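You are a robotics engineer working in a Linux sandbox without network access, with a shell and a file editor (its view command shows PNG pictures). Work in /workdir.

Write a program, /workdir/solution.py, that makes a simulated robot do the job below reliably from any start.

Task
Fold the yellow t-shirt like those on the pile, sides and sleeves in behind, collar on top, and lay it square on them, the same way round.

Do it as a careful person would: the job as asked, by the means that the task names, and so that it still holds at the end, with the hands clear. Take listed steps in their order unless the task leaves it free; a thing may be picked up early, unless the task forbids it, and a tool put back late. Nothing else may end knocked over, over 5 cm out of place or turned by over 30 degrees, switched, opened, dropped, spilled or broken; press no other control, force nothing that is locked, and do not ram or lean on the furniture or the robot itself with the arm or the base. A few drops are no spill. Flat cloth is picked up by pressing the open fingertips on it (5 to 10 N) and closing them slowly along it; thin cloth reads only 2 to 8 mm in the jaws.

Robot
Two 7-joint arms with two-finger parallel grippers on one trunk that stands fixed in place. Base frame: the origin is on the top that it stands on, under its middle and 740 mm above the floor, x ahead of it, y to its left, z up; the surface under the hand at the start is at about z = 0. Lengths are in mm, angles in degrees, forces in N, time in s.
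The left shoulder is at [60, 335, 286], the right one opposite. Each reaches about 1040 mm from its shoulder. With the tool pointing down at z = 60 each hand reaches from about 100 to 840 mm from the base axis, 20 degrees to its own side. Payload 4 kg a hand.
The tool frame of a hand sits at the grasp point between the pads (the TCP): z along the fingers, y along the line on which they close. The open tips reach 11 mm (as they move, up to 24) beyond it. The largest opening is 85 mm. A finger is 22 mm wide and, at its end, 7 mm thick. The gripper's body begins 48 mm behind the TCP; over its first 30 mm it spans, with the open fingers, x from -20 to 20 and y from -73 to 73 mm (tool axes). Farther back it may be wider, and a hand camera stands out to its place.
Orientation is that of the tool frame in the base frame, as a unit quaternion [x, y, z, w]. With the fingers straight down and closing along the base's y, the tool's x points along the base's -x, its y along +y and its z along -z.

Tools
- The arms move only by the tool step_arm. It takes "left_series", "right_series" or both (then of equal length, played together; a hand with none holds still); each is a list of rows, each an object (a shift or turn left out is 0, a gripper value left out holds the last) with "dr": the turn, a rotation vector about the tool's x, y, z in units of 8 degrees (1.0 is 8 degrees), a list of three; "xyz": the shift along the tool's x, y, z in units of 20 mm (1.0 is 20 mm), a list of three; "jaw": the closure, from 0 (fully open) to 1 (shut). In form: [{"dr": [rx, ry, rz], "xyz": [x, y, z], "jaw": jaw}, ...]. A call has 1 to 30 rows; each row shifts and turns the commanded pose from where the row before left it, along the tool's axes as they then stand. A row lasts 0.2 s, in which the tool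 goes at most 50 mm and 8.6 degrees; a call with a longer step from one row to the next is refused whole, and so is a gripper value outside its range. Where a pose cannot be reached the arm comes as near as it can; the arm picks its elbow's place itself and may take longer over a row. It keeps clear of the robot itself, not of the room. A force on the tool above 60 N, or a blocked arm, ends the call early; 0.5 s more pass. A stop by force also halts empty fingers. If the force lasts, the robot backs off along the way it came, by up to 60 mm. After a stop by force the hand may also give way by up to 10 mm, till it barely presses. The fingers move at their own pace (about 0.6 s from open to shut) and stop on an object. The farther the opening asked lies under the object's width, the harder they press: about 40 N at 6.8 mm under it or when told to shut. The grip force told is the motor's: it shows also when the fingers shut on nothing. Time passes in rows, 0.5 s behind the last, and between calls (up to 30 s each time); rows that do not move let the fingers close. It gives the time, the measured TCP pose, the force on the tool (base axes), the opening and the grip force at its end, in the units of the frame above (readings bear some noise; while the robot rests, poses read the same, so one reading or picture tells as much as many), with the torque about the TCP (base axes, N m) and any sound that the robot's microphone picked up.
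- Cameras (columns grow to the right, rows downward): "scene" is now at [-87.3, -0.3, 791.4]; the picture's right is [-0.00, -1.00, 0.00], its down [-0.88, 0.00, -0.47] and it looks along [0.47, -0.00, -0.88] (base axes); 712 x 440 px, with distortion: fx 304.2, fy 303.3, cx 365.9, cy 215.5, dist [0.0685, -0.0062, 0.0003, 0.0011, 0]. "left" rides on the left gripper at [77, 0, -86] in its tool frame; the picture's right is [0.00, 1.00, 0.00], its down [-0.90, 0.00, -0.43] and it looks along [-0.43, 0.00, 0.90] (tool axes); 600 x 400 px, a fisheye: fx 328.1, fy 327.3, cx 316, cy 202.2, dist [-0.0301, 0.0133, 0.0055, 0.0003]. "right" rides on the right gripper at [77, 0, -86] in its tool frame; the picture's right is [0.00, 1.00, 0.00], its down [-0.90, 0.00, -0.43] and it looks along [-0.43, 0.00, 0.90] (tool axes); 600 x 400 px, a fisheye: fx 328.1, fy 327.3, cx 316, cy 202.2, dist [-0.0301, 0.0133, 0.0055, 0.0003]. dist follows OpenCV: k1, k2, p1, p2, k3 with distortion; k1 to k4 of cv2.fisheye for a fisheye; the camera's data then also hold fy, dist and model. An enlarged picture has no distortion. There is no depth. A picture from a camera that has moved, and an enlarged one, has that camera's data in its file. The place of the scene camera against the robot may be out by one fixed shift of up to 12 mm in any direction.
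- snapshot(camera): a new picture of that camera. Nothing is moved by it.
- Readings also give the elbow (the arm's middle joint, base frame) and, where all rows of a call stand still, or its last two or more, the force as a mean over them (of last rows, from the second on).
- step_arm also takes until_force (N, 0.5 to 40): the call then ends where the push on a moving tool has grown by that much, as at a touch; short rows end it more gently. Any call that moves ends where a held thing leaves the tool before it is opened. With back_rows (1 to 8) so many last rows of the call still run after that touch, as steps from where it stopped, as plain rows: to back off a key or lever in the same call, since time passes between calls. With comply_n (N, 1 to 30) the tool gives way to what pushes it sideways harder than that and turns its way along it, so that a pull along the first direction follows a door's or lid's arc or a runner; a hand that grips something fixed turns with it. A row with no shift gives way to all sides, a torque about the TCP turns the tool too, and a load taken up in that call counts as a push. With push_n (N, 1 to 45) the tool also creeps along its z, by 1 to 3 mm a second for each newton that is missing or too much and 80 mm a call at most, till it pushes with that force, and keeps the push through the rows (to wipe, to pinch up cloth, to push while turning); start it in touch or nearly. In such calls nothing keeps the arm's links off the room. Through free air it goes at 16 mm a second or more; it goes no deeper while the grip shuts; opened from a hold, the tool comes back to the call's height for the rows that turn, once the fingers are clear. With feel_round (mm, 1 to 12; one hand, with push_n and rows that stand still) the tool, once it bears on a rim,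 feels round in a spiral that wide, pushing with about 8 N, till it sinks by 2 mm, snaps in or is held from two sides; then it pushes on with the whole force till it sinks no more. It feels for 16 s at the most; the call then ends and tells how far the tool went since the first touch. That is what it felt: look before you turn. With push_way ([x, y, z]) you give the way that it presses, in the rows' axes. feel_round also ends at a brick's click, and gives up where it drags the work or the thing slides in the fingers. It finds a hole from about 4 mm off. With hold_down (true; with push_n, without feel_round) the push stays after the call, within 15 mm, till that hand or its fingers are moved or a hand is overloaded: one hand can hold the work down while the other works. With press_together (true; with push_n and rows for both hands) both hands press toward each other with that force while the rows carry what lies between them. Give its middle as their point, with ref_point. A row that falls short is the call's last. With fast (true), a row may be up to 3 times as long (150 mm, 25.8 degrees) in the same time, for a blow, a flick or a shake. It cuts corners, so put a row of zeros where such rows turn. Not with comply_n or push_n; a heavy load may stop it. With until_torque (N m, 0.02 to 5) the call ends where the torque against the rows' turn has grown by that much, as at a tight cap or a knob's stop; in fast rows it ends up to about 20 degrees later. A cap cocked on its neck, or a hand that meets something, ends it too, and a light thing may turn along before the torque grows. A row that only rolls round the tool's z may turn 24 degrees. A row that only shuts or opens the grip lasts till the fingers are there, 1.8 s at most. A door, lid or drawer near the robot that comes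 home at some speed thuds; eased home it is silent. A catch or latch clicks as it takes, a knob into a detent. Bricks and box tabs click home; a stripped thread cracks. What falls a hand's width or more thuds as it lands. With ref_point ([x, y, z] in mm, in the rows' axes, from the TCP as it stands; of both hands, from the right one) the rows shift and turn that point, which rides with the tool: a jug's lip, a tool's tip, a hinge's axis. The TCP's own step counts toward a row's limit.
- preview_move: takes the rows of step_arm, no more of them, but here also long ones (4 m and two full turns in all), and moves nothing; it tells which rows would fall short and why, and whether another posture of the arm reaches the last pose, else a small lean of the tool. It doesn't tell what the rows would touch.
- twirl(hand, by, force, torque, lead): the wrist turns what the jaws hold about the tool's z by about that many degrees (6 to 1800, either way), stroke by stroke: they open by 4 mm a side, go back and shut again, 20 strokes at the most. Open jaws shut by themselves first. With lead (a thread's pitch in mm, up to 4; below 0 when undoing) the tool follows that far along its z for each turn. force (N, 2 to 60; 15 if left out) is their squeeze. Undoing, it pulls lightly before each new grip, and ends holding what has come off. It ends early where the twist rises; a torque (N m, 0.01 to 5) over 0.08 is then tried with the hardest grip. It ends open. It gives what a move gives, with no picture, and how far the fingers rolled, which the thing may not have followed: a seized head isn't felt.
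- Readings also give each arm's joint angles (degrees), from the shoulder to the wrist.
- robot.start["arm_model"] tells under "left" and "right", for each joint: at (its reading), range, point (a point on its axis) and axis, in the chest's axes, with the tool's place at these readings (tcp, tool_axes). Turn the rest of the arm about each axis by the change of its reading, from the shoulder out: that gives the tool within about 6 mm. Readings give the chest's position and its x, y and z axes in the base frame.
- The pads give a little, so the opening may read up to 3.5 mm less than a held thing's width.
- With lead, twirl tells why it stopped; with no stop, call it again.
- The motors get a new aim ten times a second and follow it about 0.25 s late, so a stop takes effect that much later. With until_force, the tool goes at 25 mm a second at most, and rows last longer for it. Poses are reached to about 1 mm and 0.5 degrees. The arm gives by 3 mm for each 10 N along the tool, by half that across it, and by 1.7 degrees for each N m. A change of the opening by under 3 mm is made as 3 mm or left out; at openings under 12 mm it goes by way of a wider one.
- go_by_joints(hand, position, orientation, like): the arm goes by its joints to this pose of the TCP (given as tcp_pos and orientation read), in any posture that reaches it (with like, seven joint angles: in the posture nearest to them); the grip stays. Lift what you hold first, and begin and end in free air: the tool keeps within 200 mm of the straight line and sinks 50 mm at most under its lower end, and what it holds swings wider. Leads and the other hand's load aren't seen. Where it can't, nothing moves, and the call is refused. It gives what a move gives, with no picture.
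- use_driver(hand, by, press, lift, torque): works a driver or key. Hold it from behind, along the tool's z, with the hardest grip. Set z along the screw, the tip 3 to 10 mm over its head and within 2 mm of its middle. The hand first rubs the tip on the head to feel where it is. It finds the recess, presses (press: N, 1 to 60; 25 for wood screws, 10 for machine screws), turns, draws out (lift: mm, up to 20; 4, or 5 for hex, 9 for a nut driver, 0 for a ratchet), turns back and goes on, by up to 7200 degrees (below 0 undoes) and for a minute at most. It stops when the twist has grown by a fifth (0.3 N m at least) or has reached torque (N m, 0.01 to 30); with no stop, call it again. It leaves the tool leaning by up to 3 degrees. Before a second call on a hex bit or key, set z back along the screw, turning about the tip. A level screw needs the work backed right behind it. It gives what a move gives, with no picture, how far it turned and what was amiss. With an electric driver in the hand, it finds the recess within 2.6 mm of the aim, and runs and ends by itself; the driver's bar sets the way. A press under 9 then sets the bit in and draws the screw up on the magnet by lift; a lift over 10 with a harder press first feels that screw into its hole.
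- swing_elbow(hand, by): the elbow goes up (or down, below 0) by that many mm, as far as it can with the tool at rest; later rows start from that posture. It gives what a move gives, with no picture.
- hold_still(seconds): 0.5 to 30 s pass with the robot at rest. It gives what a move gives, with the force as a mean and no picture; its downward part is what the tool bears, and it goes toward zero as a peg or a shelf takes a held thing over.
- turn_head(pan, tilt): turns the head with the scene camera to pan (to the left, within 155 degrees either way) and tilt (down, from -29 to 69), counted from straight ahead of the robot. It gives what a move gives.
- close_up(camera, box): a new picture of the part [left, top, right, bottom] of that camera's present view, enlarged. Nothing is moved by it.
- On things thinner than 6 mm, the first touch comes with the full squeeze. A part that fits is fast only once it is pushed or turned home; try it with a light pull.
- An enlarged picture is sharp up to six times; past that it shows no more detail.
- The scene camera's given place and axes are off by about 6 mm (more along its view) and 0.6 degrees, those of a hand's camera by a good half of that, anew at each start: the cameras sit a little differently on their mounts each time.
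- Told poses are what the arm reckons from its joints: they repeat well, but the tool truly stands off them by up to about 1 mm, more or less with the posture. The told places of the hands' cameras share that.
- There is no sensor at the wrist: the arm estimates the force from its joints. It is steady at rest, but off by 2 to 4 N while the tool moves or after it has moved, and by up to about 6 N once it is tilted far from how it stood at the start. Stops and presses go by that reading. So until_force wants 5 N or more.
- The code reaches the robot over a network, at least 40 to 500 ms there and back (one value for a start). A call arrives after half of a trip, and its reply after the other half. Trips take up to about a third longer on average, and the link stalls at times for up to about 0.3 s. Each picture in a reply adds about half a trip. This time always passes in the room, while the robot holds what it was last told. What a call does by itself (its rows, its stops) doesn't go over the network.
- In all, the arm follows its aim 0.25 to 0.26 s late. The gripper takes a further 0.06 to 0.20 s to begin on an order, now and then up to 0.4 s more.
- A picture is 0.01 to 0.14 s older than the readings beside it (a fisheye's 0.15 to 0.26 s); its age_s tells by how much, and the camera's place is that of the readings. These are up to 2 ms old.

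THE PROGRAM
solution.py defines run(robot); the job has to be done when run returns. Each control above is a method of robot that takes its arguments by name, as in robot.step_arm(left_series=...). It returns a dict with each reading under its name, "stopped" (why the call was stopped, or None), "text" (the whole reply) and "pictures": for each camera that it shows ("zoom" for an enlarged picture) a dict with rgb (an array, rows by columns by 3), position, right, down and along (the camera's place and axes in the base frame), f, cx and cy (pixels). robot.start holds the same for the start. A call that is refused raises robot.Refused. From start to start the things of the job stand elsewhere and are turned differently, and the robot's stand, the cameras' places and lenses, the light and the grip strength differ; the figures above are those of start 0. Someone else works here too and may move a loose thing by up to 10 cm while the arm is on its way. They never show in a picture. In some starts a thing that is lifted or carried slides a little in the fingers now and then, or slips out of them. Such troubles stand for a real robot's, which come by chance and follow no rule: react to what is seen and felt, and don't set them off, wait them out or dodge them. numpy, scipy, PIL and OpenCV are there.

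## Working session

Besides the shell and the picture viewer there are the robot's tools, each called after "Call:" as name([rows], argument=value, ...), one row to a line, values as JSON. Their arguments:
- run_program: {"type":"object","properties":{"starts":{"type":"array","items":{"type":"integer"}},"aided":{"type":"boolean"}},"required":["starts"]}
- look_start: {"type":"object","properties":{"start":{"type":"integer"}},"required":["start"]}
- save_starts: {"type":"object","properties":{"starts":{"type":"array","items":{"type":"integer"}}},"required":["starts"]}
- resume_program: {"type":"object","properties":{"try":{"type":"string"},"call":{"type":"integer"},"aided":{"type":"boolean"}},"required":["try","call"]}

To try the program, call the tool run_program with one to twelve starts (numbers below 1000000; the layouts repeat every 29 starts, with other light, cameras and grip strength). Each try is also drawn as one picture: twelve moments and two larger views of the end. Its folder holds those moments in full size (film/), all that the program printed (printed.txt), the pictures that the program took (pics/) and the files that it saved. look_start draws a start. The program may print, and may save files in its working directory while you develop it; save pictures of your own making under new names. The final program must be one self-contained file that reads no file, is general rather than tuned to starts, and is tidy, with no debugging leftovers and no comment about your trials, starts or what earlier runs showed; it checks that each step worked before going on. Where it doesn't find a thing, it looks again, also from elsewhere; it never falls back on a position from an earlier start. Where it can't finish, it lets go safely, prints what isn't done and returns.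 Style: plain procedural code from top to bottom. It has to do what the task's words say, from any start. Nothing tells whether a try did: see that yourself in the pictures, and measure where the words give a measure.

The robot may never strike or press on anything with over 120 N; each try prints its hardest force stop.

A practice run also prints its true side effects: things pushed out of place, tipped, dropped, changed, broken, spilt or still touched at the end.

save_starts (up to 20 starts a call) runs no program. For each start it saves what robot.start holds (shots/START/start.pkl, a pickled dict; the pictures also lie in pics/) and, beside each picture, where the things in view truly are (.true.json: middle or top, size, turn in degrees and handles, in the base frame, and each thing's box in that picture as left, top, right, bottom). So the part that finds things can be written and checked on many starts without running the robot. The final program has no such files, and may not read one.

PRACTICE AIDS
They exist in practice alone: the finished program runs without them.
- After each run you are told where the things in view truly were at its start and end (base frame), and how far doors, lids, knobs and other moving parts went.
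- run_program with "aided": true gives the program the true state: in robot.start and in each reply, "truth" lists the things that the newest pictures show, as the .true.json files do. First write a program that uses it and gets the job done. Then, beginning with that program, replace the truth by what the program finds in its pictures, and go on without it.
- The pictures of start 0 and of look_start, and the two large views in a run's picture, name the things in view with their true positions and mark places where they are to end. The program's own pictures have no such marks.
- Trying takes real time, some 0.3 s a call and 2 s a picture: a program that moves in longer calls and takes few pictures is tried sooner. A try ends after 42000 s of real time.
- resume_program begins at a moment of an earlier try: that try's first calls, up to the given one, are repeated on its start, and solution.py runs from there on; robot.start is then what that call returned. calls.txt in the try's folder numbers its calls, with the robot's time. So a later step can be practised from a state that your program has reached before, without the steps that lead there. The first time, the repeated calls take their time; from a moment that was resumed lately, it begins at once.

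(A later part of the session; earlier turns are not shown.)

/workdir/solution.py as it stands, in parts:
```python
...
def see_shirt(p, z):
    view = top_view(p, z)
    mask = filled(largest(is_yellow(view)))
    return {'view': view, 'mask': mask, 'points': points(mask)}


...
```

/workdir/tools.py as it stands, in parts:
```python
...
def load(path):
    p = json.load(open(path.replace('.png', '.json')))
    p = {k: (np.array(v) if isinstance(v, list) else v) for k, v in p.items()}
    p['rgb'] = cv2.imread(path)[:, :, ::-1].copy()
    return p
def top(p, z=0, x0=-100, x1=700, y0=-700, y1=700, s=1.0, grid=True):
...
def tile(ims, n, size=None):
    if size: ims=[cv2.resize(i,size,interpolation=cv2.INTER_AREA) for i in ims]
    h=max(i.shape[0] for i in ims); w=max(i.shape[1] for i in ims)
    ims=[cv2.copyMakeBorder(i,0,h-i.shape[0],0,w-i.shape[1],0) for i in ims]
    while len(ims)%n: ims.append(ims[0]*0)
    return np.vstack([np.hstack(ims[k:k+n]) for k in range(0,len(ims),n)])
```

```bash
cd /workdir; cat motion.py
```

```text
"""Folds the yellow t-shirt and lays it on the pile.

The shirt is spread out face down by holding it up by two corners, by better ones each time. Both sides are folded onto
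its back and the hem onto the shoulders. Lifted by that bend and laid out on the pile, it comes to lie collar up.
Lengths are in mm and angles in degrees, in the robot's base frame.
"""
import time  #D
import cv2
import numpy as np
from scipy.spatial.transform import Rotation as Rot

S = {}  # The robot, its last reply, each hand's aim and what has been seen so far.
HANDS = ('left', 'right')
SIDE = {'left': 1, 'right': -1}


class Trouble(Exception):
    """A step did not work."""


class Missed(Trouble):
    """The cloth was not picked up, so that the same step may be tried again."""


def log(*a):  #D
    with open('log.txt', 'a') as f, np.printoptions(precision=1, suppress=True, linewidth=200):  #D
        print(*a, file=f)  #D
def show(tag):  #D
    r = S['last']  #D
    log(f"[{tag}] t={r['t']} real={time.time()-S['t0']:.0f} stop={(r['stopped'] or '')[:60]}")  #D
    for h in HANDS:  #D
        log('    ', h, S[h].round().astype(int).tolist(), 'F', r[h + '_wrist_force'], 'gap', r[h + '_finger_gap'], 'elb', np.round(r[h + '_elbow']).astype(int).tolist(), 'J', np.round(r[h + '_joint angles']).astype(int).tolist())  #D
# ---------------------------------------------------------------- geometry

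def norm(v):
    return np.linalg.norm(v, axis=-1)


def unit(v):
    v = np.asarray(v, float)
    return v / np.maximum(norm(v), 1e-9)[..., None]


def wrap(angle):
    return (angle + 180) % 360 - 180


def bearing(v):
    return np.degrees(np.arctan2(v[1], v[0]))


def heading(angle):
    return np.stack([np.cos(np.radians(angle)), np.sin(np.radians(angle))], -1)


def left_of(v):
    return np.array([-v[1], v[0]])


# ---------------------------------------------------------------- the arms
# An aim is [x, y, z, yaw, lean_x, lean_y]: yaw is the bearing of the hand camera's side, the lean swings the tips that way.

UP = np.array([0, 0, 1, 0, 0, 0.0])
SHOULDER = {h: np.array([60, 335 * SIDE[h], 286.0]) for h in HANDS}
UPPER_ARM, FOREARM, HAND, TIP = 421.0, 314.0, 310.0, 24.0
# Balls (x, y, z, radius) in the tool's axes that enclose fingers, knuckles, palm, camera and wrist.
HAND_BALLS = np.array([[0, 18, 0, 22], [0, -18, 0, 22], [0, 46, -62, 24], [0, -46, -62, 24], [0, 0, -110, 45],
                       [68, 0, -90, 28], [0, 0, -170, 46], [0, 0, -240, 48], [0, 0, -HAND, 54.0]])
RADII = np.r_[HAND_BALLS[:, 3], [50] * 4]
# The robot's mast and arm bases: (x, y, radius).
POSTS = np.array([[0, 0, 55], [60, 335, 60], [60, -335, 60.0]])


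def rotation(aims):
    a = np.radians(aims)
    zero = 0 * a[..., 0]
    lean = Rot.from_rotvec(np.stack([a[..., 5], -a[..., 4], zero], -1))
    return lean * Rot.from_rotvec(np.stack([zero, zero, a[..., 3] + np.pi], -1)) * Rot.from_quat([0, 1, 0, 0])


def tool_axis(aims):
    tilt = np.radians(norm(aims[..., 4:]))[..., None]
    return np.concatenate([unit(aims[..., 4:]) * np.sin(tilt), -np.cos(tilt)], -1)


def tips(a):
    return a[:3] + TIP * tool_axis(a)


def tip_reach(gap):
    """How far the fingertips reach beyond the TCP at this opening."""
    return TIP - 57.15 * (1 - np.sqrt(1 - (gap / 114.3 - 0.0924) ** 2))


def arm(hand, aims):
    """Tool axis, wrist and elbow (held high), the last two counted from the shoulder."""
    axis = tool_axis(aims)
    wrist = aims[:, :3] - HAND * axis - SHOULDER[hand]
    d, way = norm(wrist)[:, None], unit(wrist)
    along = np.clip((UPPER_ARM ** 2 - FOREARM ** 2 + d ** 2) / (2 * d), -UPPER_ARM, UPPER_ARM)
    return axis, wrist, way * along + unit([0, 0, 1.0] - way * way[:, 2:]) * np.sqrt(UPPER_ARM ** 2 - along ** 2)


def strain(hand, aims):
    """By how much each aim lies outside what the arm reaches with ease."""
    axis, wrist, elbow = arm(hand, aims)
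    bend = np.degrees(np.arccos(np.clip(np.sum((wrist - elbow) * axis, axis=1) / FOREARM, -1, 1)))
    d = norm(wrist)
    ahead = np.clip(-SIDE[hand] * wrist[:, 1] - 215, 65, 110)
    over = [272 - d, d - 690, 4 * (bend - 105), ahead - wrist[:, 0], (wrist[:, 1] - 5) * (hand == 'left')]
    return np.maximum(0, over).sum(0)


def balls(hand, aims):
    """The middles of the balls that enclose hand and forearm at each aim."""
    c = aims[:, None, :3] + HAND_BALLS[:, :3] @ rotation(aims).as_matrix().transpose(0, 2, 1)
    _, wrist, elbow = arm(hand, aims)
    return np.concatenate([c, c[:, -1:] + (elbow - wrist)[:, None] * np.linspace(.25, 1, 4)[:, None]], 1)


def room(a, b):
    """Free space between two arms' balls."""
    return (norm(a[..., :, None, :] - b[..., None, :, :]) - RADII[:, None] - RADII).min((-1, -2))


def post_room(c):
    """Free space between a hand's balls and the robot's mast and arm bases."""
    return (norm(c[:, :9, None, :2] - POSTS[:, :2]) - RADII[:9, None] - POSTS[:, 2]).min((1, 2))


def path_room(paths):
    """The least free space between the arms along these rows of aims."""
    return room(*(balls(h, np.array(paths.get(h, [S[h]]))) for h in HANDS)).min()


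def aim(hand, point, yaw, lean=(0, 0)):
    """The aim with the fingertips at this point that leans as nearly as asked as the arm's reach allows."""
    g = np.arange(-70, 71, 2.0)
    extra = np.stack(np.meshgrid(g, g), -1).reshape(-1, 2)
    aims = np.tile(np.array([*point, yaw, *lean], float), (len(extra), 1))
    aims[:, 4:] += extra
    aims[:, :3] -= TIP * tool_axis(aims)
    return aims[np.argmin(norm(extra) + 2 * strain(hand, aims))]


def course(hands, place, stages):
    """Goals for place(hand, stage) = (fingertips, yaw, lean); the hands lean apart where they would come too close."""
    goals = {h: [] for h in hands}
    for stage in stages:
        wish = {h: place(h, stage) for h in hands}
        middle = np.mean([w[0][:2] for w in wish.values()], 0)
        for apart in range(0, 31, 3):
            aims = {h: aim(h, p, yaw, lean + apart * unit(middle - p[:2])) for h, (p, yaw, lean) in wish.items()}
            if len(aims) == 1 or path_room({h: [a] for h, a in aims.items()}) > 20:
                break
        for h in hands:
            goals[h].append(aims[h])
    return goals


def rows_needed(a, b, step):
    turns = rotation(np.linspace(a, b, 9))
    turn = 8 * np.degrees((turns[:-1].inv() * turns[1:]).magnitude().max())
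    return int(np.ceil(max(1, norm(b[:3] - a[:3]) / step, turn / 8.2)))


def line(goals, step=48.0):
    """Rows of aims that lead each hand through its goals."""
    rows = {h: [S[h]] for h in goals}
    for stage in zip(*goals.values()):
        n = max(rows_needed(rows[h][-1], goal, step) for h, goal in zip(goals, stage))
        for h, goal in zip(goals, stage):
            rows[h] += list(np.linspace(rows[h][-1], goal, n + 1)[1:])
    return {h: r[1:] for h, r in rows.items()}


def plan_pinch(grips, slack):
    """For grips[hand] = (spot, bearing across the jaws' line, turn that follows): the hands' aims and how awkward they are."""
    options = []
    for h in HANDS:
        spot, across, then = grips[h]
        grid = np.meshgrid(np.arange(-3, 4), np.linspace(-slack, slack, 9), np.arange(-45, 46, 5.0))
        half_turns, off, lean = (g.ravel() for g in grid)
        yaw, middle = across + 180 * half_turns + off, -40 * SIDE[h]
        aims = np.column_stack([np.tile([*spot, 25], (len(yaw), 1)), yaw, heading(across + off) * lean[:, None]])
        cost = abs(off) + 0.5 * abs(lean) + 0.025 * lean ** 2 + 0.12 * abs(yaw - S[h][3])
        cost += 2 * strain(h, aims) + 2 * strain(h, aims + 80 * UP)
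        cost += 3 * np.maximum(0, np.maximum(abs(yaw - middle), abs(yaw + then - middle)) - 135)
        cost += 0.25 * np.maximum(0, SIDE[h] * (yaw + then)) + 4 * np.maximum(0, 10 - post_room(balls(h, aims)))
        best = np.argsort(cost)[:250]
        options.append((aims[best], cost[best]))
    (left, left_cost), (right, right_cost) = options
    crowding = np.maximum(0, 25 - room(balls('left', left)[:, None], balls('right', right)[None]))
    cost = left_cost[:, None] + right_cost + 6 * crowding
    i, j = np.unravel_index(np.argmin(cost), cost.shape)
    return {'left': left[i], 'right': right[j]}, cost[i, j]


def call(name, **arguments):
    try:
        S['last'] = getattr(S['robot'], name)(**arguments)
    except S['robot'].Refused as refusal:
        raise Trouble(f'{name} was refused: {refusal}')
    return S['last']


def pose(hand):
    return np.array(S['last'][hand + '_tcp_pos'], float), Rot.from_quat(S['last'][hand + '_orientation'])


def holds(hand):
    return 1.0 < S['last'][hand + '_finger_gap'] < 25


def sync(hand):
    """Takes the hand's measured pose as its aim."""
    p, r = pose(hand)
    z = r.apply([0, 0, 1.0])
    lean = unit(z[:2]) * np.degrees(np.arccos(np.clip(-z[2], -1, 1)))
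    yaw = bearing((Rot.from_rotvec(np.radians([lean[1], -lean[0], 0])).inv() * r).apply([1.0, 0, 0]))
    was = S[hand][3] if hand in S else 0
    S[hand] = np.array([*p, wrap(yaw - was) + was, *lean])


def play(paths, gaps, strict=True):
    """Runs rows of aims; gaps gives the jaws' opening from a row on."""
    if path_room(paths) < 10: log('  TIGHT', round(path_room(paths)))  #D
    for h in paths:  #D
        if strain(h, np.array(paths[h])).max() > 15: log('  STRAIN', h, strain(h, np.array(paths[h])).max().round())  #D
        if post_room(balls(h, np.array(paths[h]))).min() < 0: log('  POST', h, post_room(balls(h, np.array(paths[h]))).min().round())  #D
    for first in range(0, len(next(iter(paths.values()))), 30):
        series = {}
        for h in paths:
            rows = series[h + '_series'] = []
            for k, a in enumerate(paths[h][first:first + 30], first):
                back = rotation(S[h]).inv()
                rows.append({'xyz': (back.apply(a[:3] - S[h][:3]) / 20).tolist(),
                             'dr': (np.degrees((back * rotation(a)).as_rotvec()) / 8).tolist()})
                if k in gaps:
                    rows[-1]['jaw'] = float(np.clip(1 - gaps[k] / 85, 0, 1))
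                S[h] = a.copy()
        stopped = call('step_arm', **series)['stopped']
        short = max(norm(pose(h)[0] - S[h][:3]) for h in paths)
        askew = max(np.degrees((pose(h)[1].inv() * rotation(S[h])).magnitude()) for h in paths)
        if stopped or short > 8 or askew > 4:
            log('  OFF', round(short), round(askew), stopped, S['last']['text'][:400].replace('\n', ' | '))  #D
            for h in paths:
                sync(h)
            if strict and (stopped or short > 25):
                raise Trouble(stopped or 'a hand fell short of its aim')
            if stopped:
                return


def move(goals, gap=None, step=48.0, strict=True):
    play(line(goals, step), {} if gap is None else {0: gap}, strict)


def travel(goals, gap):
    """Both hands go together where they stay clear of each other, else one after the other."""
    paths = line({h: [a] for h, a in goals.items()})
    if path_room(paths) < 10:
        first = max(HANDS, key=lambda h: min(path_room({h: paths[h]}), path_room({**paths, h: [goals[h]]})))
        move({first: [goals[first]]}, gap)
    move({h: [a] for h, a in goals.items()}, gap)


def raise_elbow(hand):
    low = arm(hand, S[hand][None])[2][0, 2] + SHOULDER[hand][2] - S['last'][hand + '_elbow'][2]
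    if low > 18:
        log('  elbow', hand, S['last'][hand + '_elbow'], round(low))  #D
        try:
            call('swing_elbow', hand=hand, by=float(low))
        except Trouble:
            sync(hand)


def park(hands):
    """Takes the empty hands out of the scene camera's view, the freer one first, each arm in its usual posture."""
    goals = {h: aim(h, [470, 270 if h == 'left' else -400, 236], 0) for h in hands}
    for h in sorted(hands, key=lambda h: (S[h][2] < 120, -path_room(line({h: [goals[h]]})))):
        if S[h][2] < 120:
            log('  RAISE', h)  #D
            move({h: [aim(h, [*tips(S[h])[:2], 140], S[h][3], S[h][4:] / 2)]}, 50, strict=False)
        try:
            call('go_by_joints', hand=h, position=goals[h][:3].tolist(), orientation=rotation(goals[h]).as_quat().tolist(),
                 like=[5, 10, 0, 105, 0, 60, 0])
            if S['last']['stopped'] or norm(pose(h)[0] - goals[h][:3]) > 5: log('  PARK OFF', h, S['last']['text'][:300])  #D
            S[h] = goals[h]
            sync(h)
        except Trouble:
            log('  PARK REFUSED', h)  #D
            move({h: [aim(h, [max(S[h][0], 430), S[h][1], 180], S[h][3]), goals[h]]}, strict=False)
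            raise_elbow(h)
```

```bash
cd /workdir; cat fin.py last.py lg.sh; python fin.py 012 35,37,39,40,42,43; ls runs | tail -15
```

```text
"""fin.py run: final views against the pile's true outline"""
import sys,re,ast
from tools import *
import solution as m
run=sys.argv[1]; ims=[]
ds=sorted(glob.glob(f'runs/{run}_start*'),key=lambda d:int(d.split('start')[1]))
if len(sys.argv)>2: ds=[f'runs/{run}_start{n}' for n in sys.argv[2].split(',')]
for d in ds:
    n=int(d.split('start')[1])
    m.S.clear(); m.S['pile sizes']=[]; p0=load(sorted(glob.glob(d+'/pics/*_scene.png'))[1]); m.S['edge']=m.table_edge(p0); o=m.find_pile(p0)['origin']-[110,0]
    c=np.array([345,-381])+50*np.round((o-[345,-381])/50)
    p=load(sorted(glob.glob(d+'/pics/*_right.png'))[-1]); s=1.1
    im=top(p,z=58,x0=c[0]-160,x1=c[0]+165,y0=c[1]-140,y1=c[1]+140,s=s,grid=False)
    for g,col in ((0,(255,0,0)),(25,(0,0,255))):
        cv2.rectangle(im,(int((140-94.5-g)*s),int((165-114.5-g)*s)),(int((140+94.5+g)*s),int((165+114.5+g)*s)),col,1)
    cv2.putText(im,d[5:],(4,14),0,.5,(255,255,255),1)
    z=top(load(sorted(glob.glob(d+'/pics/*_zoom.png'))[-1]),z=58,x0=c[0]-160,x1=c[0]+165,y0=c[1]-140,y1=c[1]+140,s=s,grid=False)
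    ims.append(np.hstack([im,z]))
cv2.imwrite('v/a.jpg',tile(ims,3),[1,88])
"""last.py run starts: flat, one side, strip, bundle of the last pass"""
import sys,re
from tools import *
import solution as m
run=sys.argv[1]; ims=[]; kinds=sys.argv[3] if len(sys.argv)>3 else '0124'; sc=float(sys.argv[4]) if len(sys.argv)>4 else .62
for s in sys.argv[2].split(','):
    d=f'runs/{run}_start{s}'; zs=sorted(glob.glob(d+'/pics/*_zoom.png'))
    k=len(zs)-1
    while m.see_shirt(load(zs[k]),4)['points'][:,1].mean()<-200: k-=1
    for j in kinds:
        p=load(zs[k-4+int(j)]); y=m.see_shirt(p,4)['points'][:,1].mean(); w=250 if j=='0' else 170 if j=='1' else 125
        im=top(p,z=8,x0=90 if j!='4' else 300,x1=610,y0=y-w,y1=y+w,s=sc,grid=False)
        cv2.putText(im,f's{s}',(4,14),0,.5,(255,255,255),1); ims.append(im)
H=max(i.shape[0] for i in ims); ims=[cv2.copyMakeBorder(i,0,H-i.shape[0],0,2,0) for i in ims]
n=len(kinds); rows=[np.hstack(ims[i:i+n]) for i in range(0,len(ims),n)]
cv2.imwrite('v/a.jpg',tile(rows,int(sys.argv[5]) if len(sys.argv)>5 else 2),[1,88])
# lg.sh run 'regex' starts...
r=$1; p=$2; shift; shift
for s in "$@"; do echo "== s$s"; grep -E "$p" runs/${r}_start$s/log.txt | sed -E "s/np.float64//g; s/array//g; s/([0-9]\.[0-9][0-9]?)[0-9]+/\1/g; s/ +/ /g; s/[()']//g; s/\. / /g; s/\.\]/]/g; s/\.,/,/g" | cut -c1-${W:-200}; done
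011_start5
011_start7
011_start9
012_start35
012_start37
012_start39
012_start40
012_start42
012_start43
012_start45
012_start46
012_start48
012_start49
012_start50
012_start52
```

View /workdir/v/a.jpg

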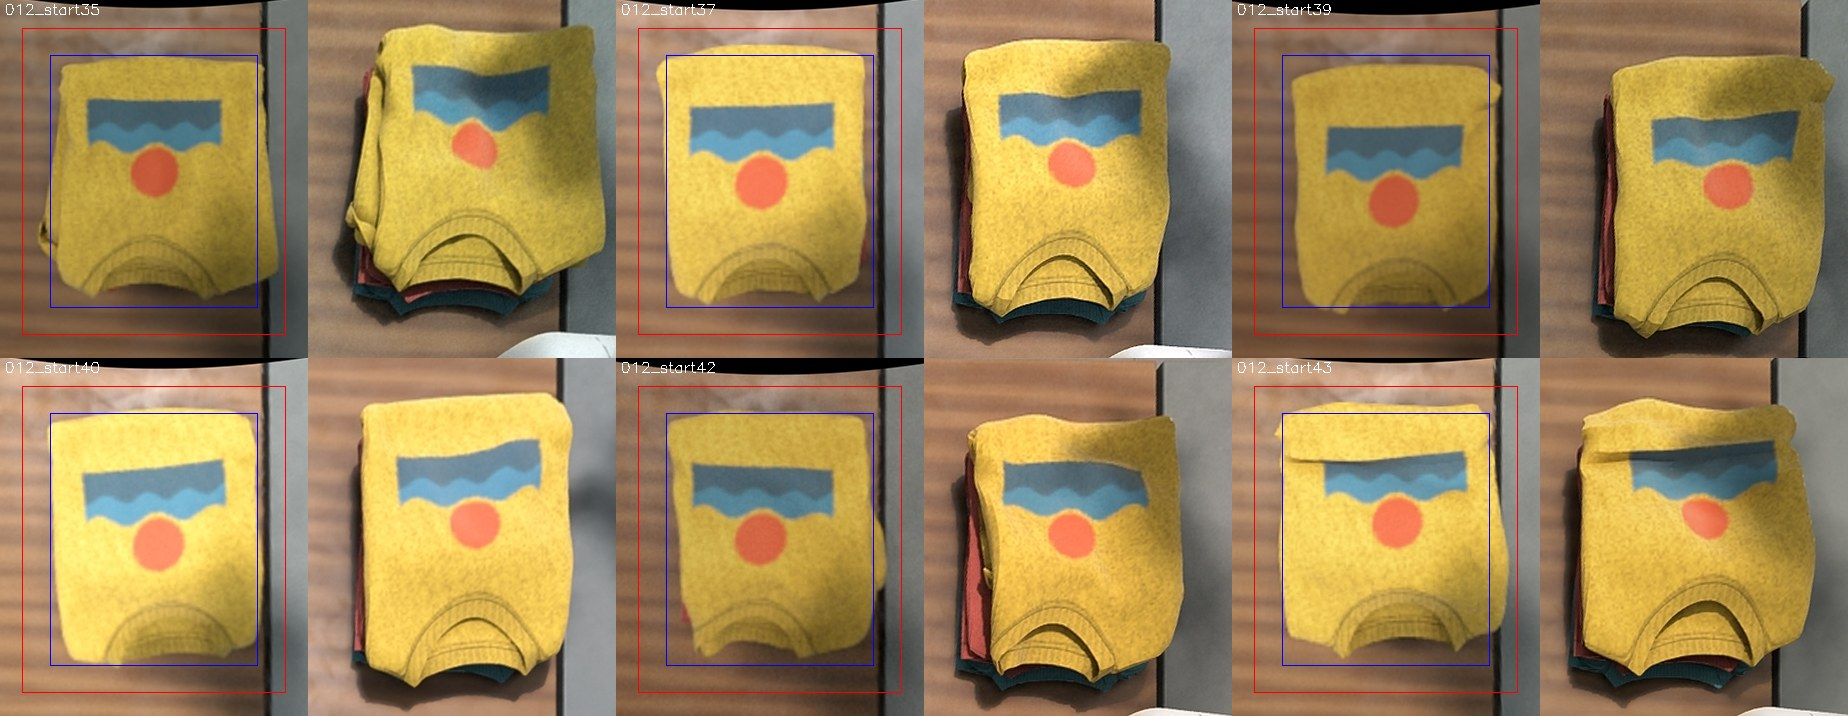

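```bash
cd /workdir; python fin.py 012 45,46,48,49,50,52; W=220 sh lg.sh 012 'chosen|flat\?|measure|bend|fit|final|TROUBLE' 42 50 48 37
```

```text
== s42
20 {gap: 36, bend: 10, end: 20, mirror: False, spoil: strip}
chosen ends {left: [155.8, 47.3, 25 , -37.2, 0 , -0 ], right: [ 291 , -136.8, 25 , 124.4, -0 , 0 ]} {left: -90.0, right: 90.0}
chosen side {left: [ 427.4, 201.9, 25 , -108.9, -0 , -0 ], right: [160.6, 143.5, 25 , -46 , -3.5, 3.6]} {left: -90.0, right: 90.0}
chosen hem {left: [468.4, 203.6, 25 , -78.7, 0 , -0 ], right: [201.3, 150.3, 25 , -78.7, 0 , -0 ]} {left: 0.0, right: 0.0}
 flat? {origin: [143.9, 1.6], axis: [1, 0], width: 295.76, length: 434.92} 0.95 sleeves 201.0 -200.0 253.04
measure {origin: [143.1, 1.4], axis: [1, 0], width: 294.83, length: 434.10} wanted 296 bulge 0 [[-133.0, 135.0], [-144.0, 142.0], [-148.0, 148.0], [-152.0, 152.0], [-188.0, 168.0], [-197.0, 195.0]]
measure {origin: [141.8, -29.3], axis: [1, 0], width: 233.85, length: 435.31} wanted 237 bulge 7 [[-105.0, 108.0], [-113.0, 113.0], [-117.0, 117.0], [-121.0, 122.0], [-159.0, 123.0], [-166.0, 122.0]]
measure {origin: [140.1, 4.3], axis: [1, 0], width: 181.36, length: 435.16} wanted 179 bulge 4 [[-77.0, 75.0], [-79.0, 80.0], [-85.0, 85.0], [-92.0, 90.0], [-92.0, 93.0], [-95.0, 93.0]]
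TROUBLE spoiled at strip
chosen ends {left: [ 544.6, 95.3, 25 , -113.5, -0 , -0 ], right: [160.6, -52 , 25 , 43.4, 0 , 0 ]} {left: -90.0, right: 90.0}
chosen hem {left: [ 161 , -225.3, 25 , -39 , -3.9, 3.1], right: [328 , -52.4, 25 , 136 , -0 , 0 ]} {left: -175.0, right: 0.0}
chosen ends {left: [155.2, 116.1, 25 , -17.8, -9.5, 3.1], right: [536.2, -88.3, 25 , 142.9, -0 , 0 ]} {left: -90.0, right: 90.0}
chosen hem {left: [ 383.7, 41.1, 25 , -124.1, -0 , -0 ], right: [134.1, 210 , 25 , 48.4, -6.6, -7.5]} {left: -1.42e-14, right: 172.5}
chosen side {left: [177.2, 133.1, 25 , -14.1, -9.7, 2.4], right: [535.1, 80.2, 25 , 32.1, -0 , -0 ]} {left: -89.99, right: -90.0}
chosen side {left: [ 497.6, 172.6, 25 , -131.5, -0 , -0 ], right: [211 , 207.4, 25 , -73 , 0 , -0 ]} {left: -90.0, right: 89.99}
chosen hem {left: [473.7, 202.7, 25 , -79.4, 0 , -0 ], right: [206 , 152.7, 25 , -79.4, 0 , -0 ]} {left: 1.42e-14, right: 1.42e-14}
 flat? {origin: [138 , 10.4], axis: [1, 0], width: 300.96, length: 430.61} 0.96 sleeves 209.0 -235.0 259.43
measure {origin: [136.5, 9.8], axis: [1, 0], width: 300.47, length: 430.12} wanted 301 bulge 0 [[-140.0, 143.0], [-144.0, 143.0], [-151.0, 151.0], [-151.0, 152.0], [-204.0, 174.0], [-207.0, 204.0]]
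measure {origin: [136 , -16.7], axis: [ 1, -0], width: 240.00, length: 429.90} wanted 239 bulge 5 [[-111.0, 110.0], [-114.0, 114.0], [-122.0, 121.0], [-119.0, 122.0], [-167.0, 123.0], [-185.0, 125.0]]
measure {origin: [132 , 12.6], axis: [1, 0], width: 175.37, length: 433.18} wanted 179 bulge 2 [[-84.0, 76.0], [-85.0, 83.0], [-86.0, 87.0], [-88.0, 88.0], [-87.0, 88.0], [-90.0, 90.0]]
bend 232.41 {left: -5.0, right: 1.92}
measure {origin: [373.8, 21.9], axis: [1, 0], width: 178.68, length: 201.98} wanted 179 bulge 4 [[-92.0, 90.0], [-88.0, 89.0], [-89.0, 90.0], [-70.0, 81.0], None, None]
fit 11.13 False
final 10.83 False [-0.1 8.4 -4.4 16 ] True
== s50
11 {gap: 36, bend: 10, end: 20, mirror: False, spoil: None}
chosen ends {left: [ 80.8, 132 , 25 , -22.1, -18.5, 7.5], right: [268.2, -13.2, 25 , 137.7, -0 , 0 ]} {left: -89.99, right: 90.0}
chosen side {left: [ 433.5, 273.2, 25 , -111.1, -0 , -0 ], right: [151.2, 237.1, 25 , -45.6, -3.5, 3.6]} {left: -90.0, right: 90.00}
chosen hem {left: [462.7, 254 , 25 , -85.7, 0 , -0 ], right: [168.1, 232 , 25 , -85.7, -0.4, 5 ]} {left: 1.42e-14, right: 1.42e-14}
 flat? {origin: [127.7, 68.6], axis: [1 , 0.1], width: 300.23, length: 401.25} 0.9 sleeves 198.0 -233.0 229.72
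measure {origin: [127.7, 68.5], axis: [1 , 0.1], width: 299.68, length: 399.79} wanted 300 bulge 0 [[-143.0, 145.0], [-148.0, 147.0], [-151.0, 152.0], [-154.0, 154.0], [-221.0, 182.0], [-180.0, 169.0]]
measure {origin: [128.1, 42.6], axis: [1 , 0.1], width: 239.84, length: 400.83} wanted 237 bulge 2 [[-115.0, 115.0], [-119.0, 117.0], [-121.0, 121.0], [-121.0, 121.0], [-180.0, 121.0], [-155.0, 119.0]]
measure {origin: [122.8, 72.5], axis: [1 , 0.1], width: 175.43, length: 400.56} wanted 176 bulge 2 [[-79.0, 84.0], [-85.0, 87.0], [-89.0, 88.0], [-88.0, 88.0], [-86.0, 88.0], [-90.0, 86.0]]
bend 214.28 {left: 13.86, right: -5.0}
measure {origin: [331.7, 90.6], axis: [1 , 0.1], width: 177.69, length: 203.50} wanted 176 bulge 5 [[-91.0, 89.0], [-88.0, 88.0], [-90.0, 89.0], [-45.0, 78.0], None, None]
fit 10.97 False
final 11.55 False [-2.7 16.7 -9.8 10 ] True
== s48
12 {gap: 36, bend: 10, end: 20, mirror: True, spoil: None}
chosen ends {left: [184.3, 194.3, 25 , -58.7, -7.8, 12.8], right: [267 , -27.5, 25 , 104.4, -0 , 0 ]} {left: -90.0, right: 89.99}
chosen side {left: [ 430.8, 177.9, 25 , -113 , -0 , -0 ], right: [148.4, 133.8, 25 , -46.2, -6.9, 7.2]} {left: -90.0, right: 90.0}
chosen hem {left: [445.9, 223.3, 25 , -80.2, 0 , -0 ], right: [174.8, 176.5, 25 , -80.2, 0 , -0 ]} {left: 1.42e-14, right: 1.42e-14}
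 flat? {origin: [123 , 24.4], axis: [ 1, -0], width: 292.00, length: 409.30} 0.94 sleeves 193.0 -190.0 259.45
measure {origin: [122 , 24.2], axis: [ 1, -0], width: 291.00, length: 408.52} wanted 292 bulge 0 [[-140.0, 139.0], [-144.0, 144.0], [-145.0, 146.0], [-148.0, 148.0], [-169.0, 171.0], [-189.0, 186.0]]
measure {origin: [119 , -4.6], axis: [ 1, -0], width: 237.02, length: 410.01} wanted 236 bulge 3 [[-112.0, 118.0], [-118.0, 117.0], [-119.0, 118.0], [-120.0, 120.0], [-142.0, 121.0], [-158.0, 120.0]]
measure {origin: [115 , 25.1], axis: [ 1, -0], width: 184.20, length: 407.26} wanted 183 bulge 3 [[-85.0, 90.0], [-89.0, 90.0], [-88.0, 90.0], [-94.0, 93.0], [-93.0, 93.0], [-92.0, 94.0]]
bend 227.88 {left: 6.18, right: 13.41}
measure {origin: [334.7, 15.6], axis: [1 , 0.1], width: 192.85, length: 205.42} wanted 183 bulge 7 [[-103.0, 97.0], [-98.0, 99.0], [-93.0, 94.0], [-89.0, 77.0], None, None]
fit -2.38 False
final -1.91 False [ 7.3 15.4 5.6 20.1] True
== s37
15 {gap: 36, bend: 10, end: 20, mirror: True, spoil: None}
chosen ends {left: [183 , 17.5, 25 , -51.5, 0 , -0 ], right: [ 319.9, -168.2, 25 , 120.2, -0 , 0 ]} {left: -90.0, right: 90.00}
chosen side {left: [ 442.6, 209.1, 25 , -110.4, -0 , -0 ], right: [166.8, 142.6, 25 , -22.7, -4.6, 1.9]} {left: -90.0, right: 89.99}
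chosen hem {left: [485.6, 203.9, 25 , -76.8, 0 , -0 ], right: [203.6, 137.7, 25 , -76.8, 0 , -0 ]} {left: 2.84e-14, right: 2.84e-14}
 flat? {origin: [152.2, 6.8], axis: [1, 0], width: 302.05, length: 436.10} 0.97 sleeves 195.0 -200.0 276.62
measure {origin: [151.9, 7.4], axis: [1, 0], width: 301.47, length: 434.34} wanted 302 bulge 0 [[-153.0, 148.0], [-151.0, 151.0], [-150.0, 151.0], [-152.0, 152.0], [-165.0, 174.0], [-193.0, 191.0]]
measure {origin: [150 , -26.7], axis: [1, 0], width: 237.32, length: 437.03} wanted 239 bulge 1 [[-118.0, 119.0], [-118.0, 118.0], [-119.0, 119.0], [-121.0, 119.0], [-138.0, 116.0], [-168.0, 113.0]]
measure {origin: [152.2, 2.4], axis: [1 , 0.1], width: 173.42, length: 438.74} wanted 178 bulge 2 [[-84.0, 89.0], [-85.0, 87.0], [-87.0, 87.0], [-88.0, 87.0], [-86.0, 85.0], [-87.0, 88.0]]
bend 231.32 {left: 20.51, right: -3.98}
measure {origin: [381 , 31.7], axis: [1 , 0.1], width: 177.03, length: 193.64} wanted 178 bulge 5 [[-93.0, 94.0], [-88.0, 90.0], [-86.0, 89.0], None, None, None]
fit -3.61 False
final -3.61 False [ 4 3.7 3.1 15.4] True
```

View /workdir/v/a.jpg

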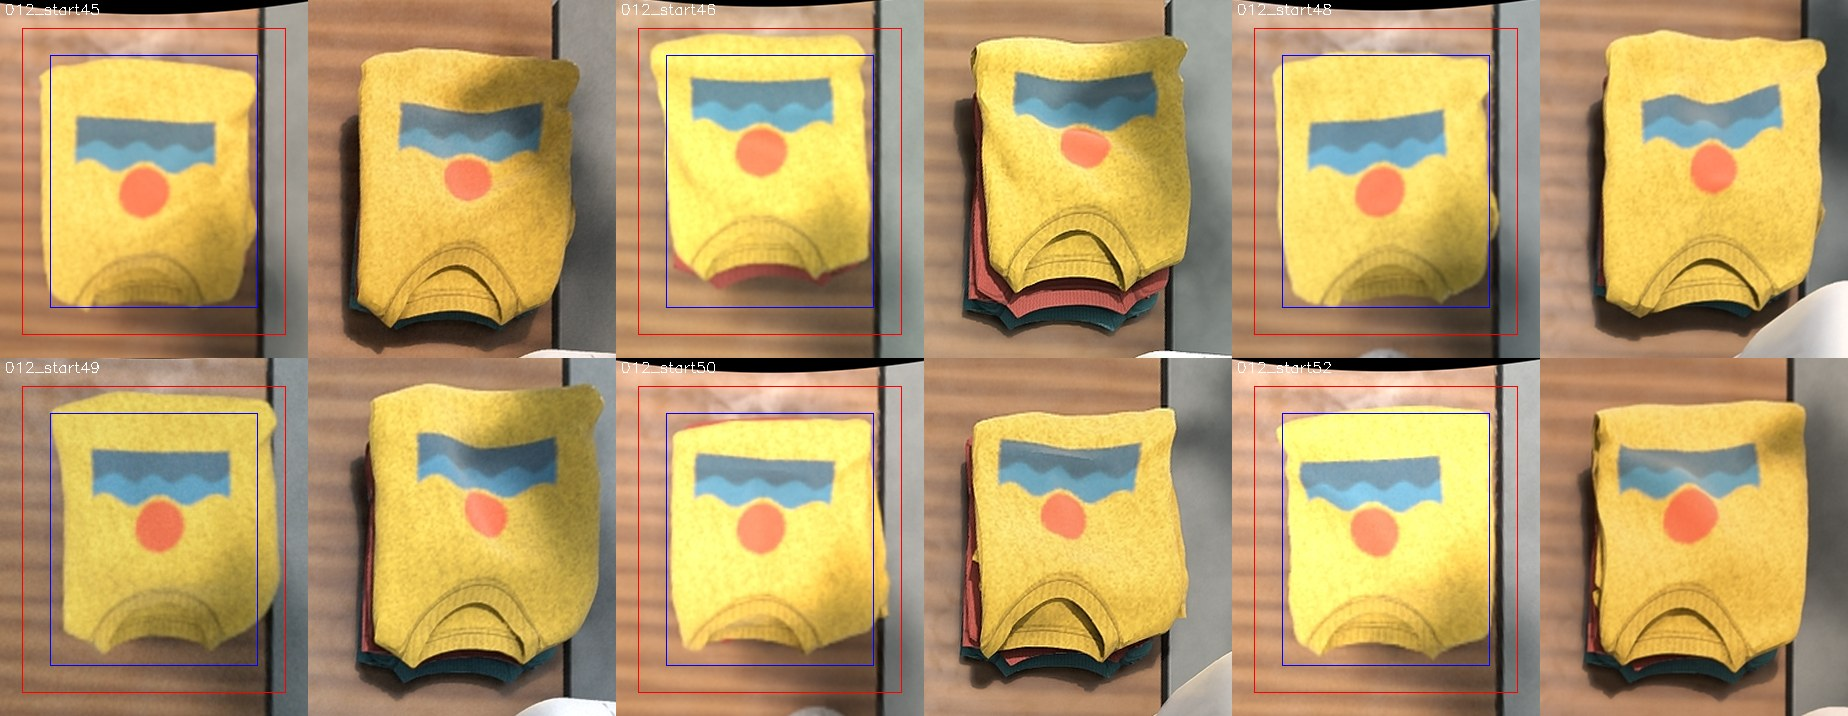

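```bash
cd /workdir; python last.py 012 35,37,39,40,42,43,45,46,48,49,50,52 0 0.92 4
```

```text
(no output)
```

View /workdir/v/a.jpg

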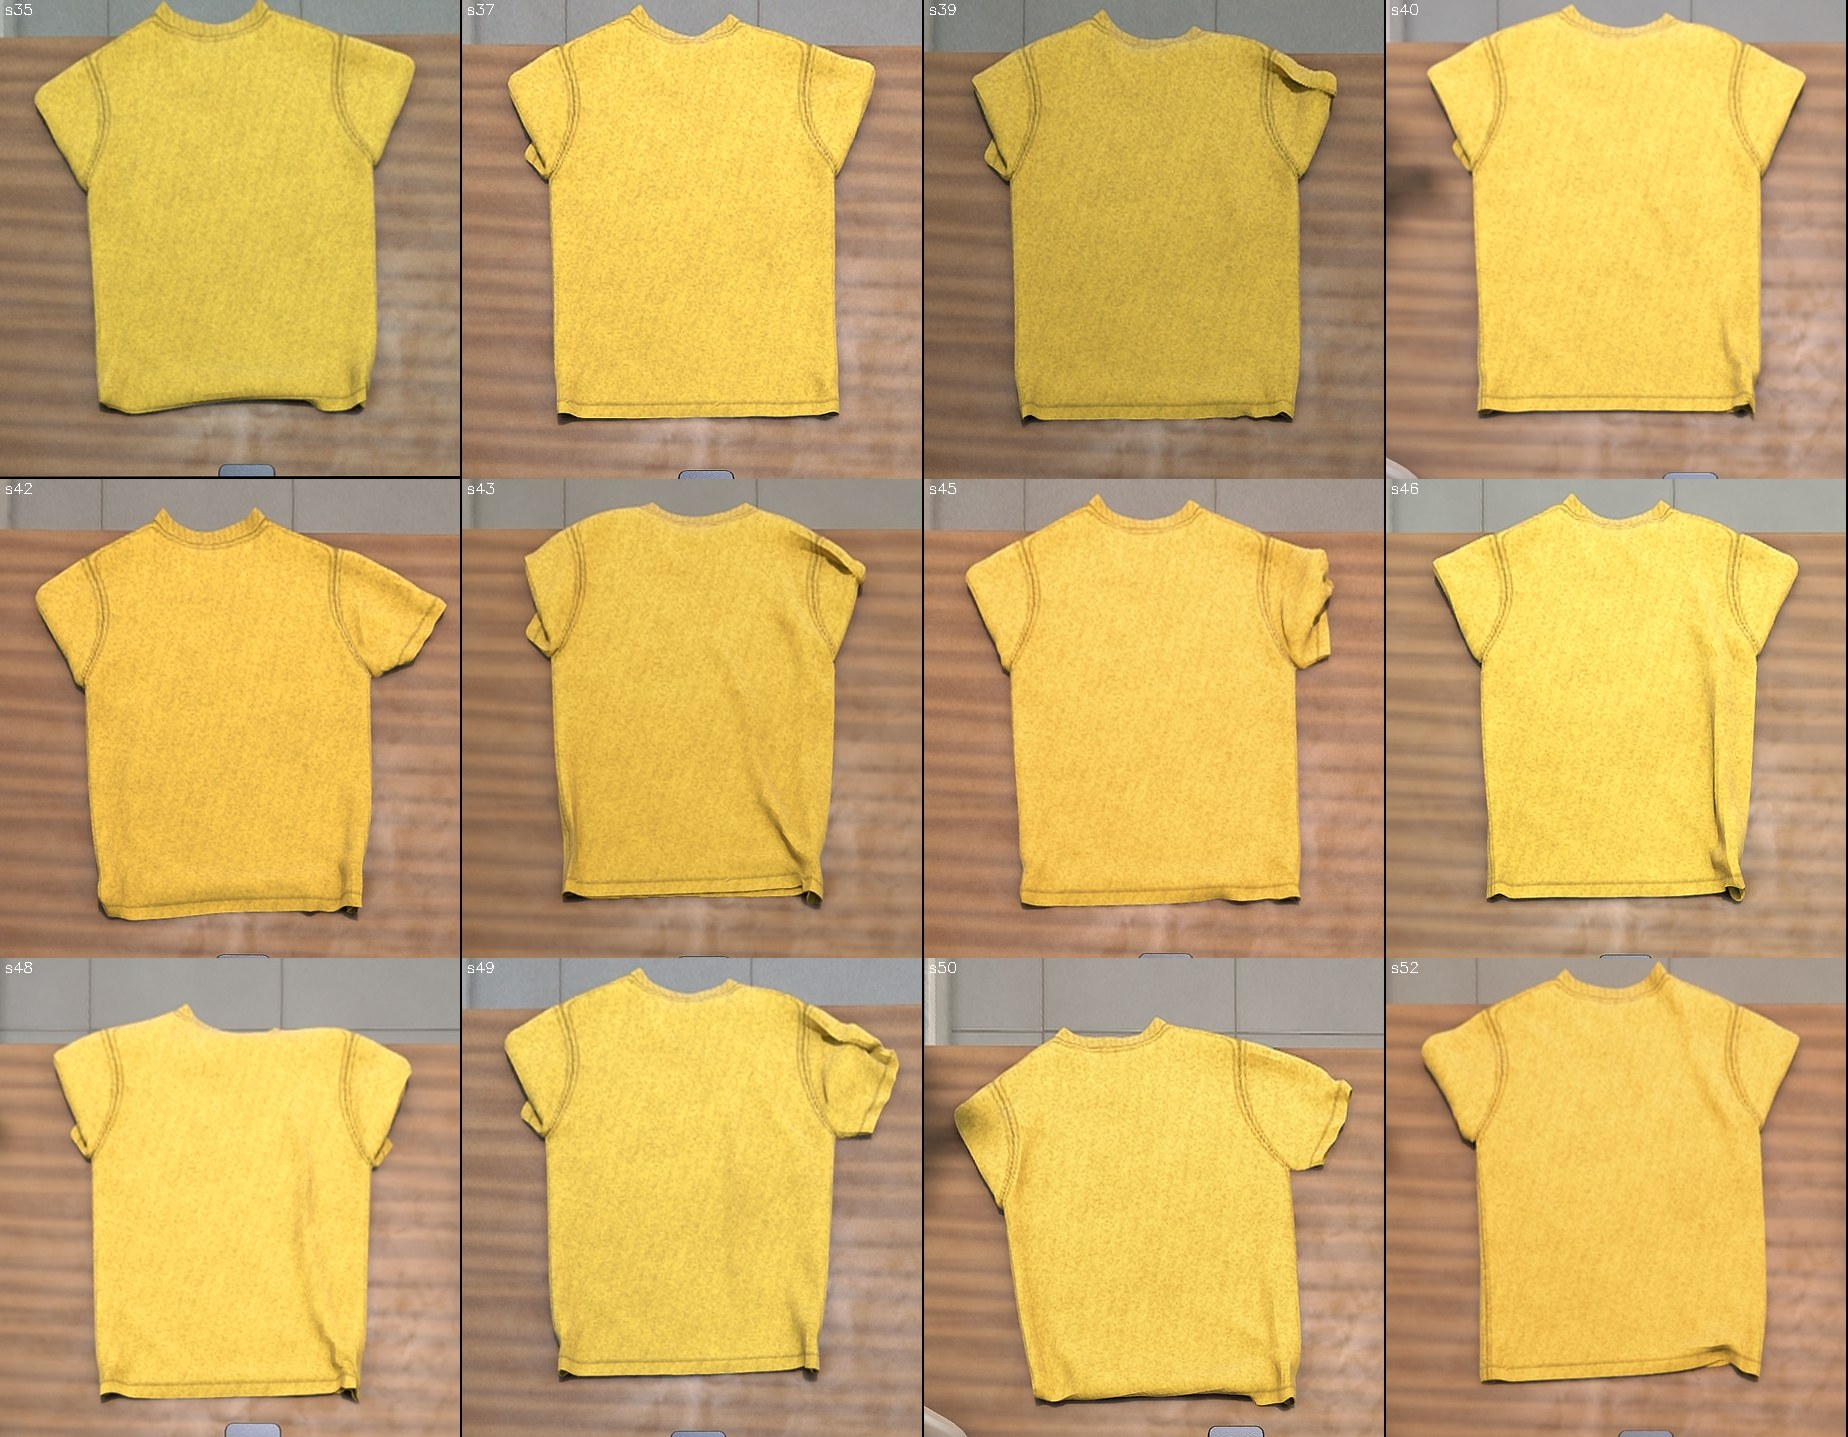

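```bash
cd /workdir; cat > prev.py <<'E'
"""prev.py run starts back: the look so many before the flat one"""
import sys,re
from tools import *
import solution as m
run=sys.argv[1]; ims=[]; back=int(sys.argv[3]); sc=float(sys.argv[4]) if len(sys.argv)>4 else .8
for s in sys.argv[2].split(','):
    d=f'runs/{run}_start{s}'; zs=sorted(glob.glob(d+'/pics/*_zoom.png'))
    k=len(zs)-1
    while m.see_shirt(load(zs[k]),4)['points'][:,1].mean()<-200: k-=1
    p=load(zs[k-5-back]); y=m.see_shirt(p,4)['points'][:,1].mean(); w=280
    im=top(p,z=4,x0=90,x1=600,y0=y-w,y1=y+w,s=sc,grid=False)
    cv2.putText(im,f's{s}',(4,14),0,.5,(255,255,255),1); ims.append(im)
cv2.imwrite('v/a.jpg',tile(ims,4),[1,88])
E
python prev.py 012 35,37,39,40,42,43,45,46,48,49,50,52 1 0.82
```

```text
(no output)
```

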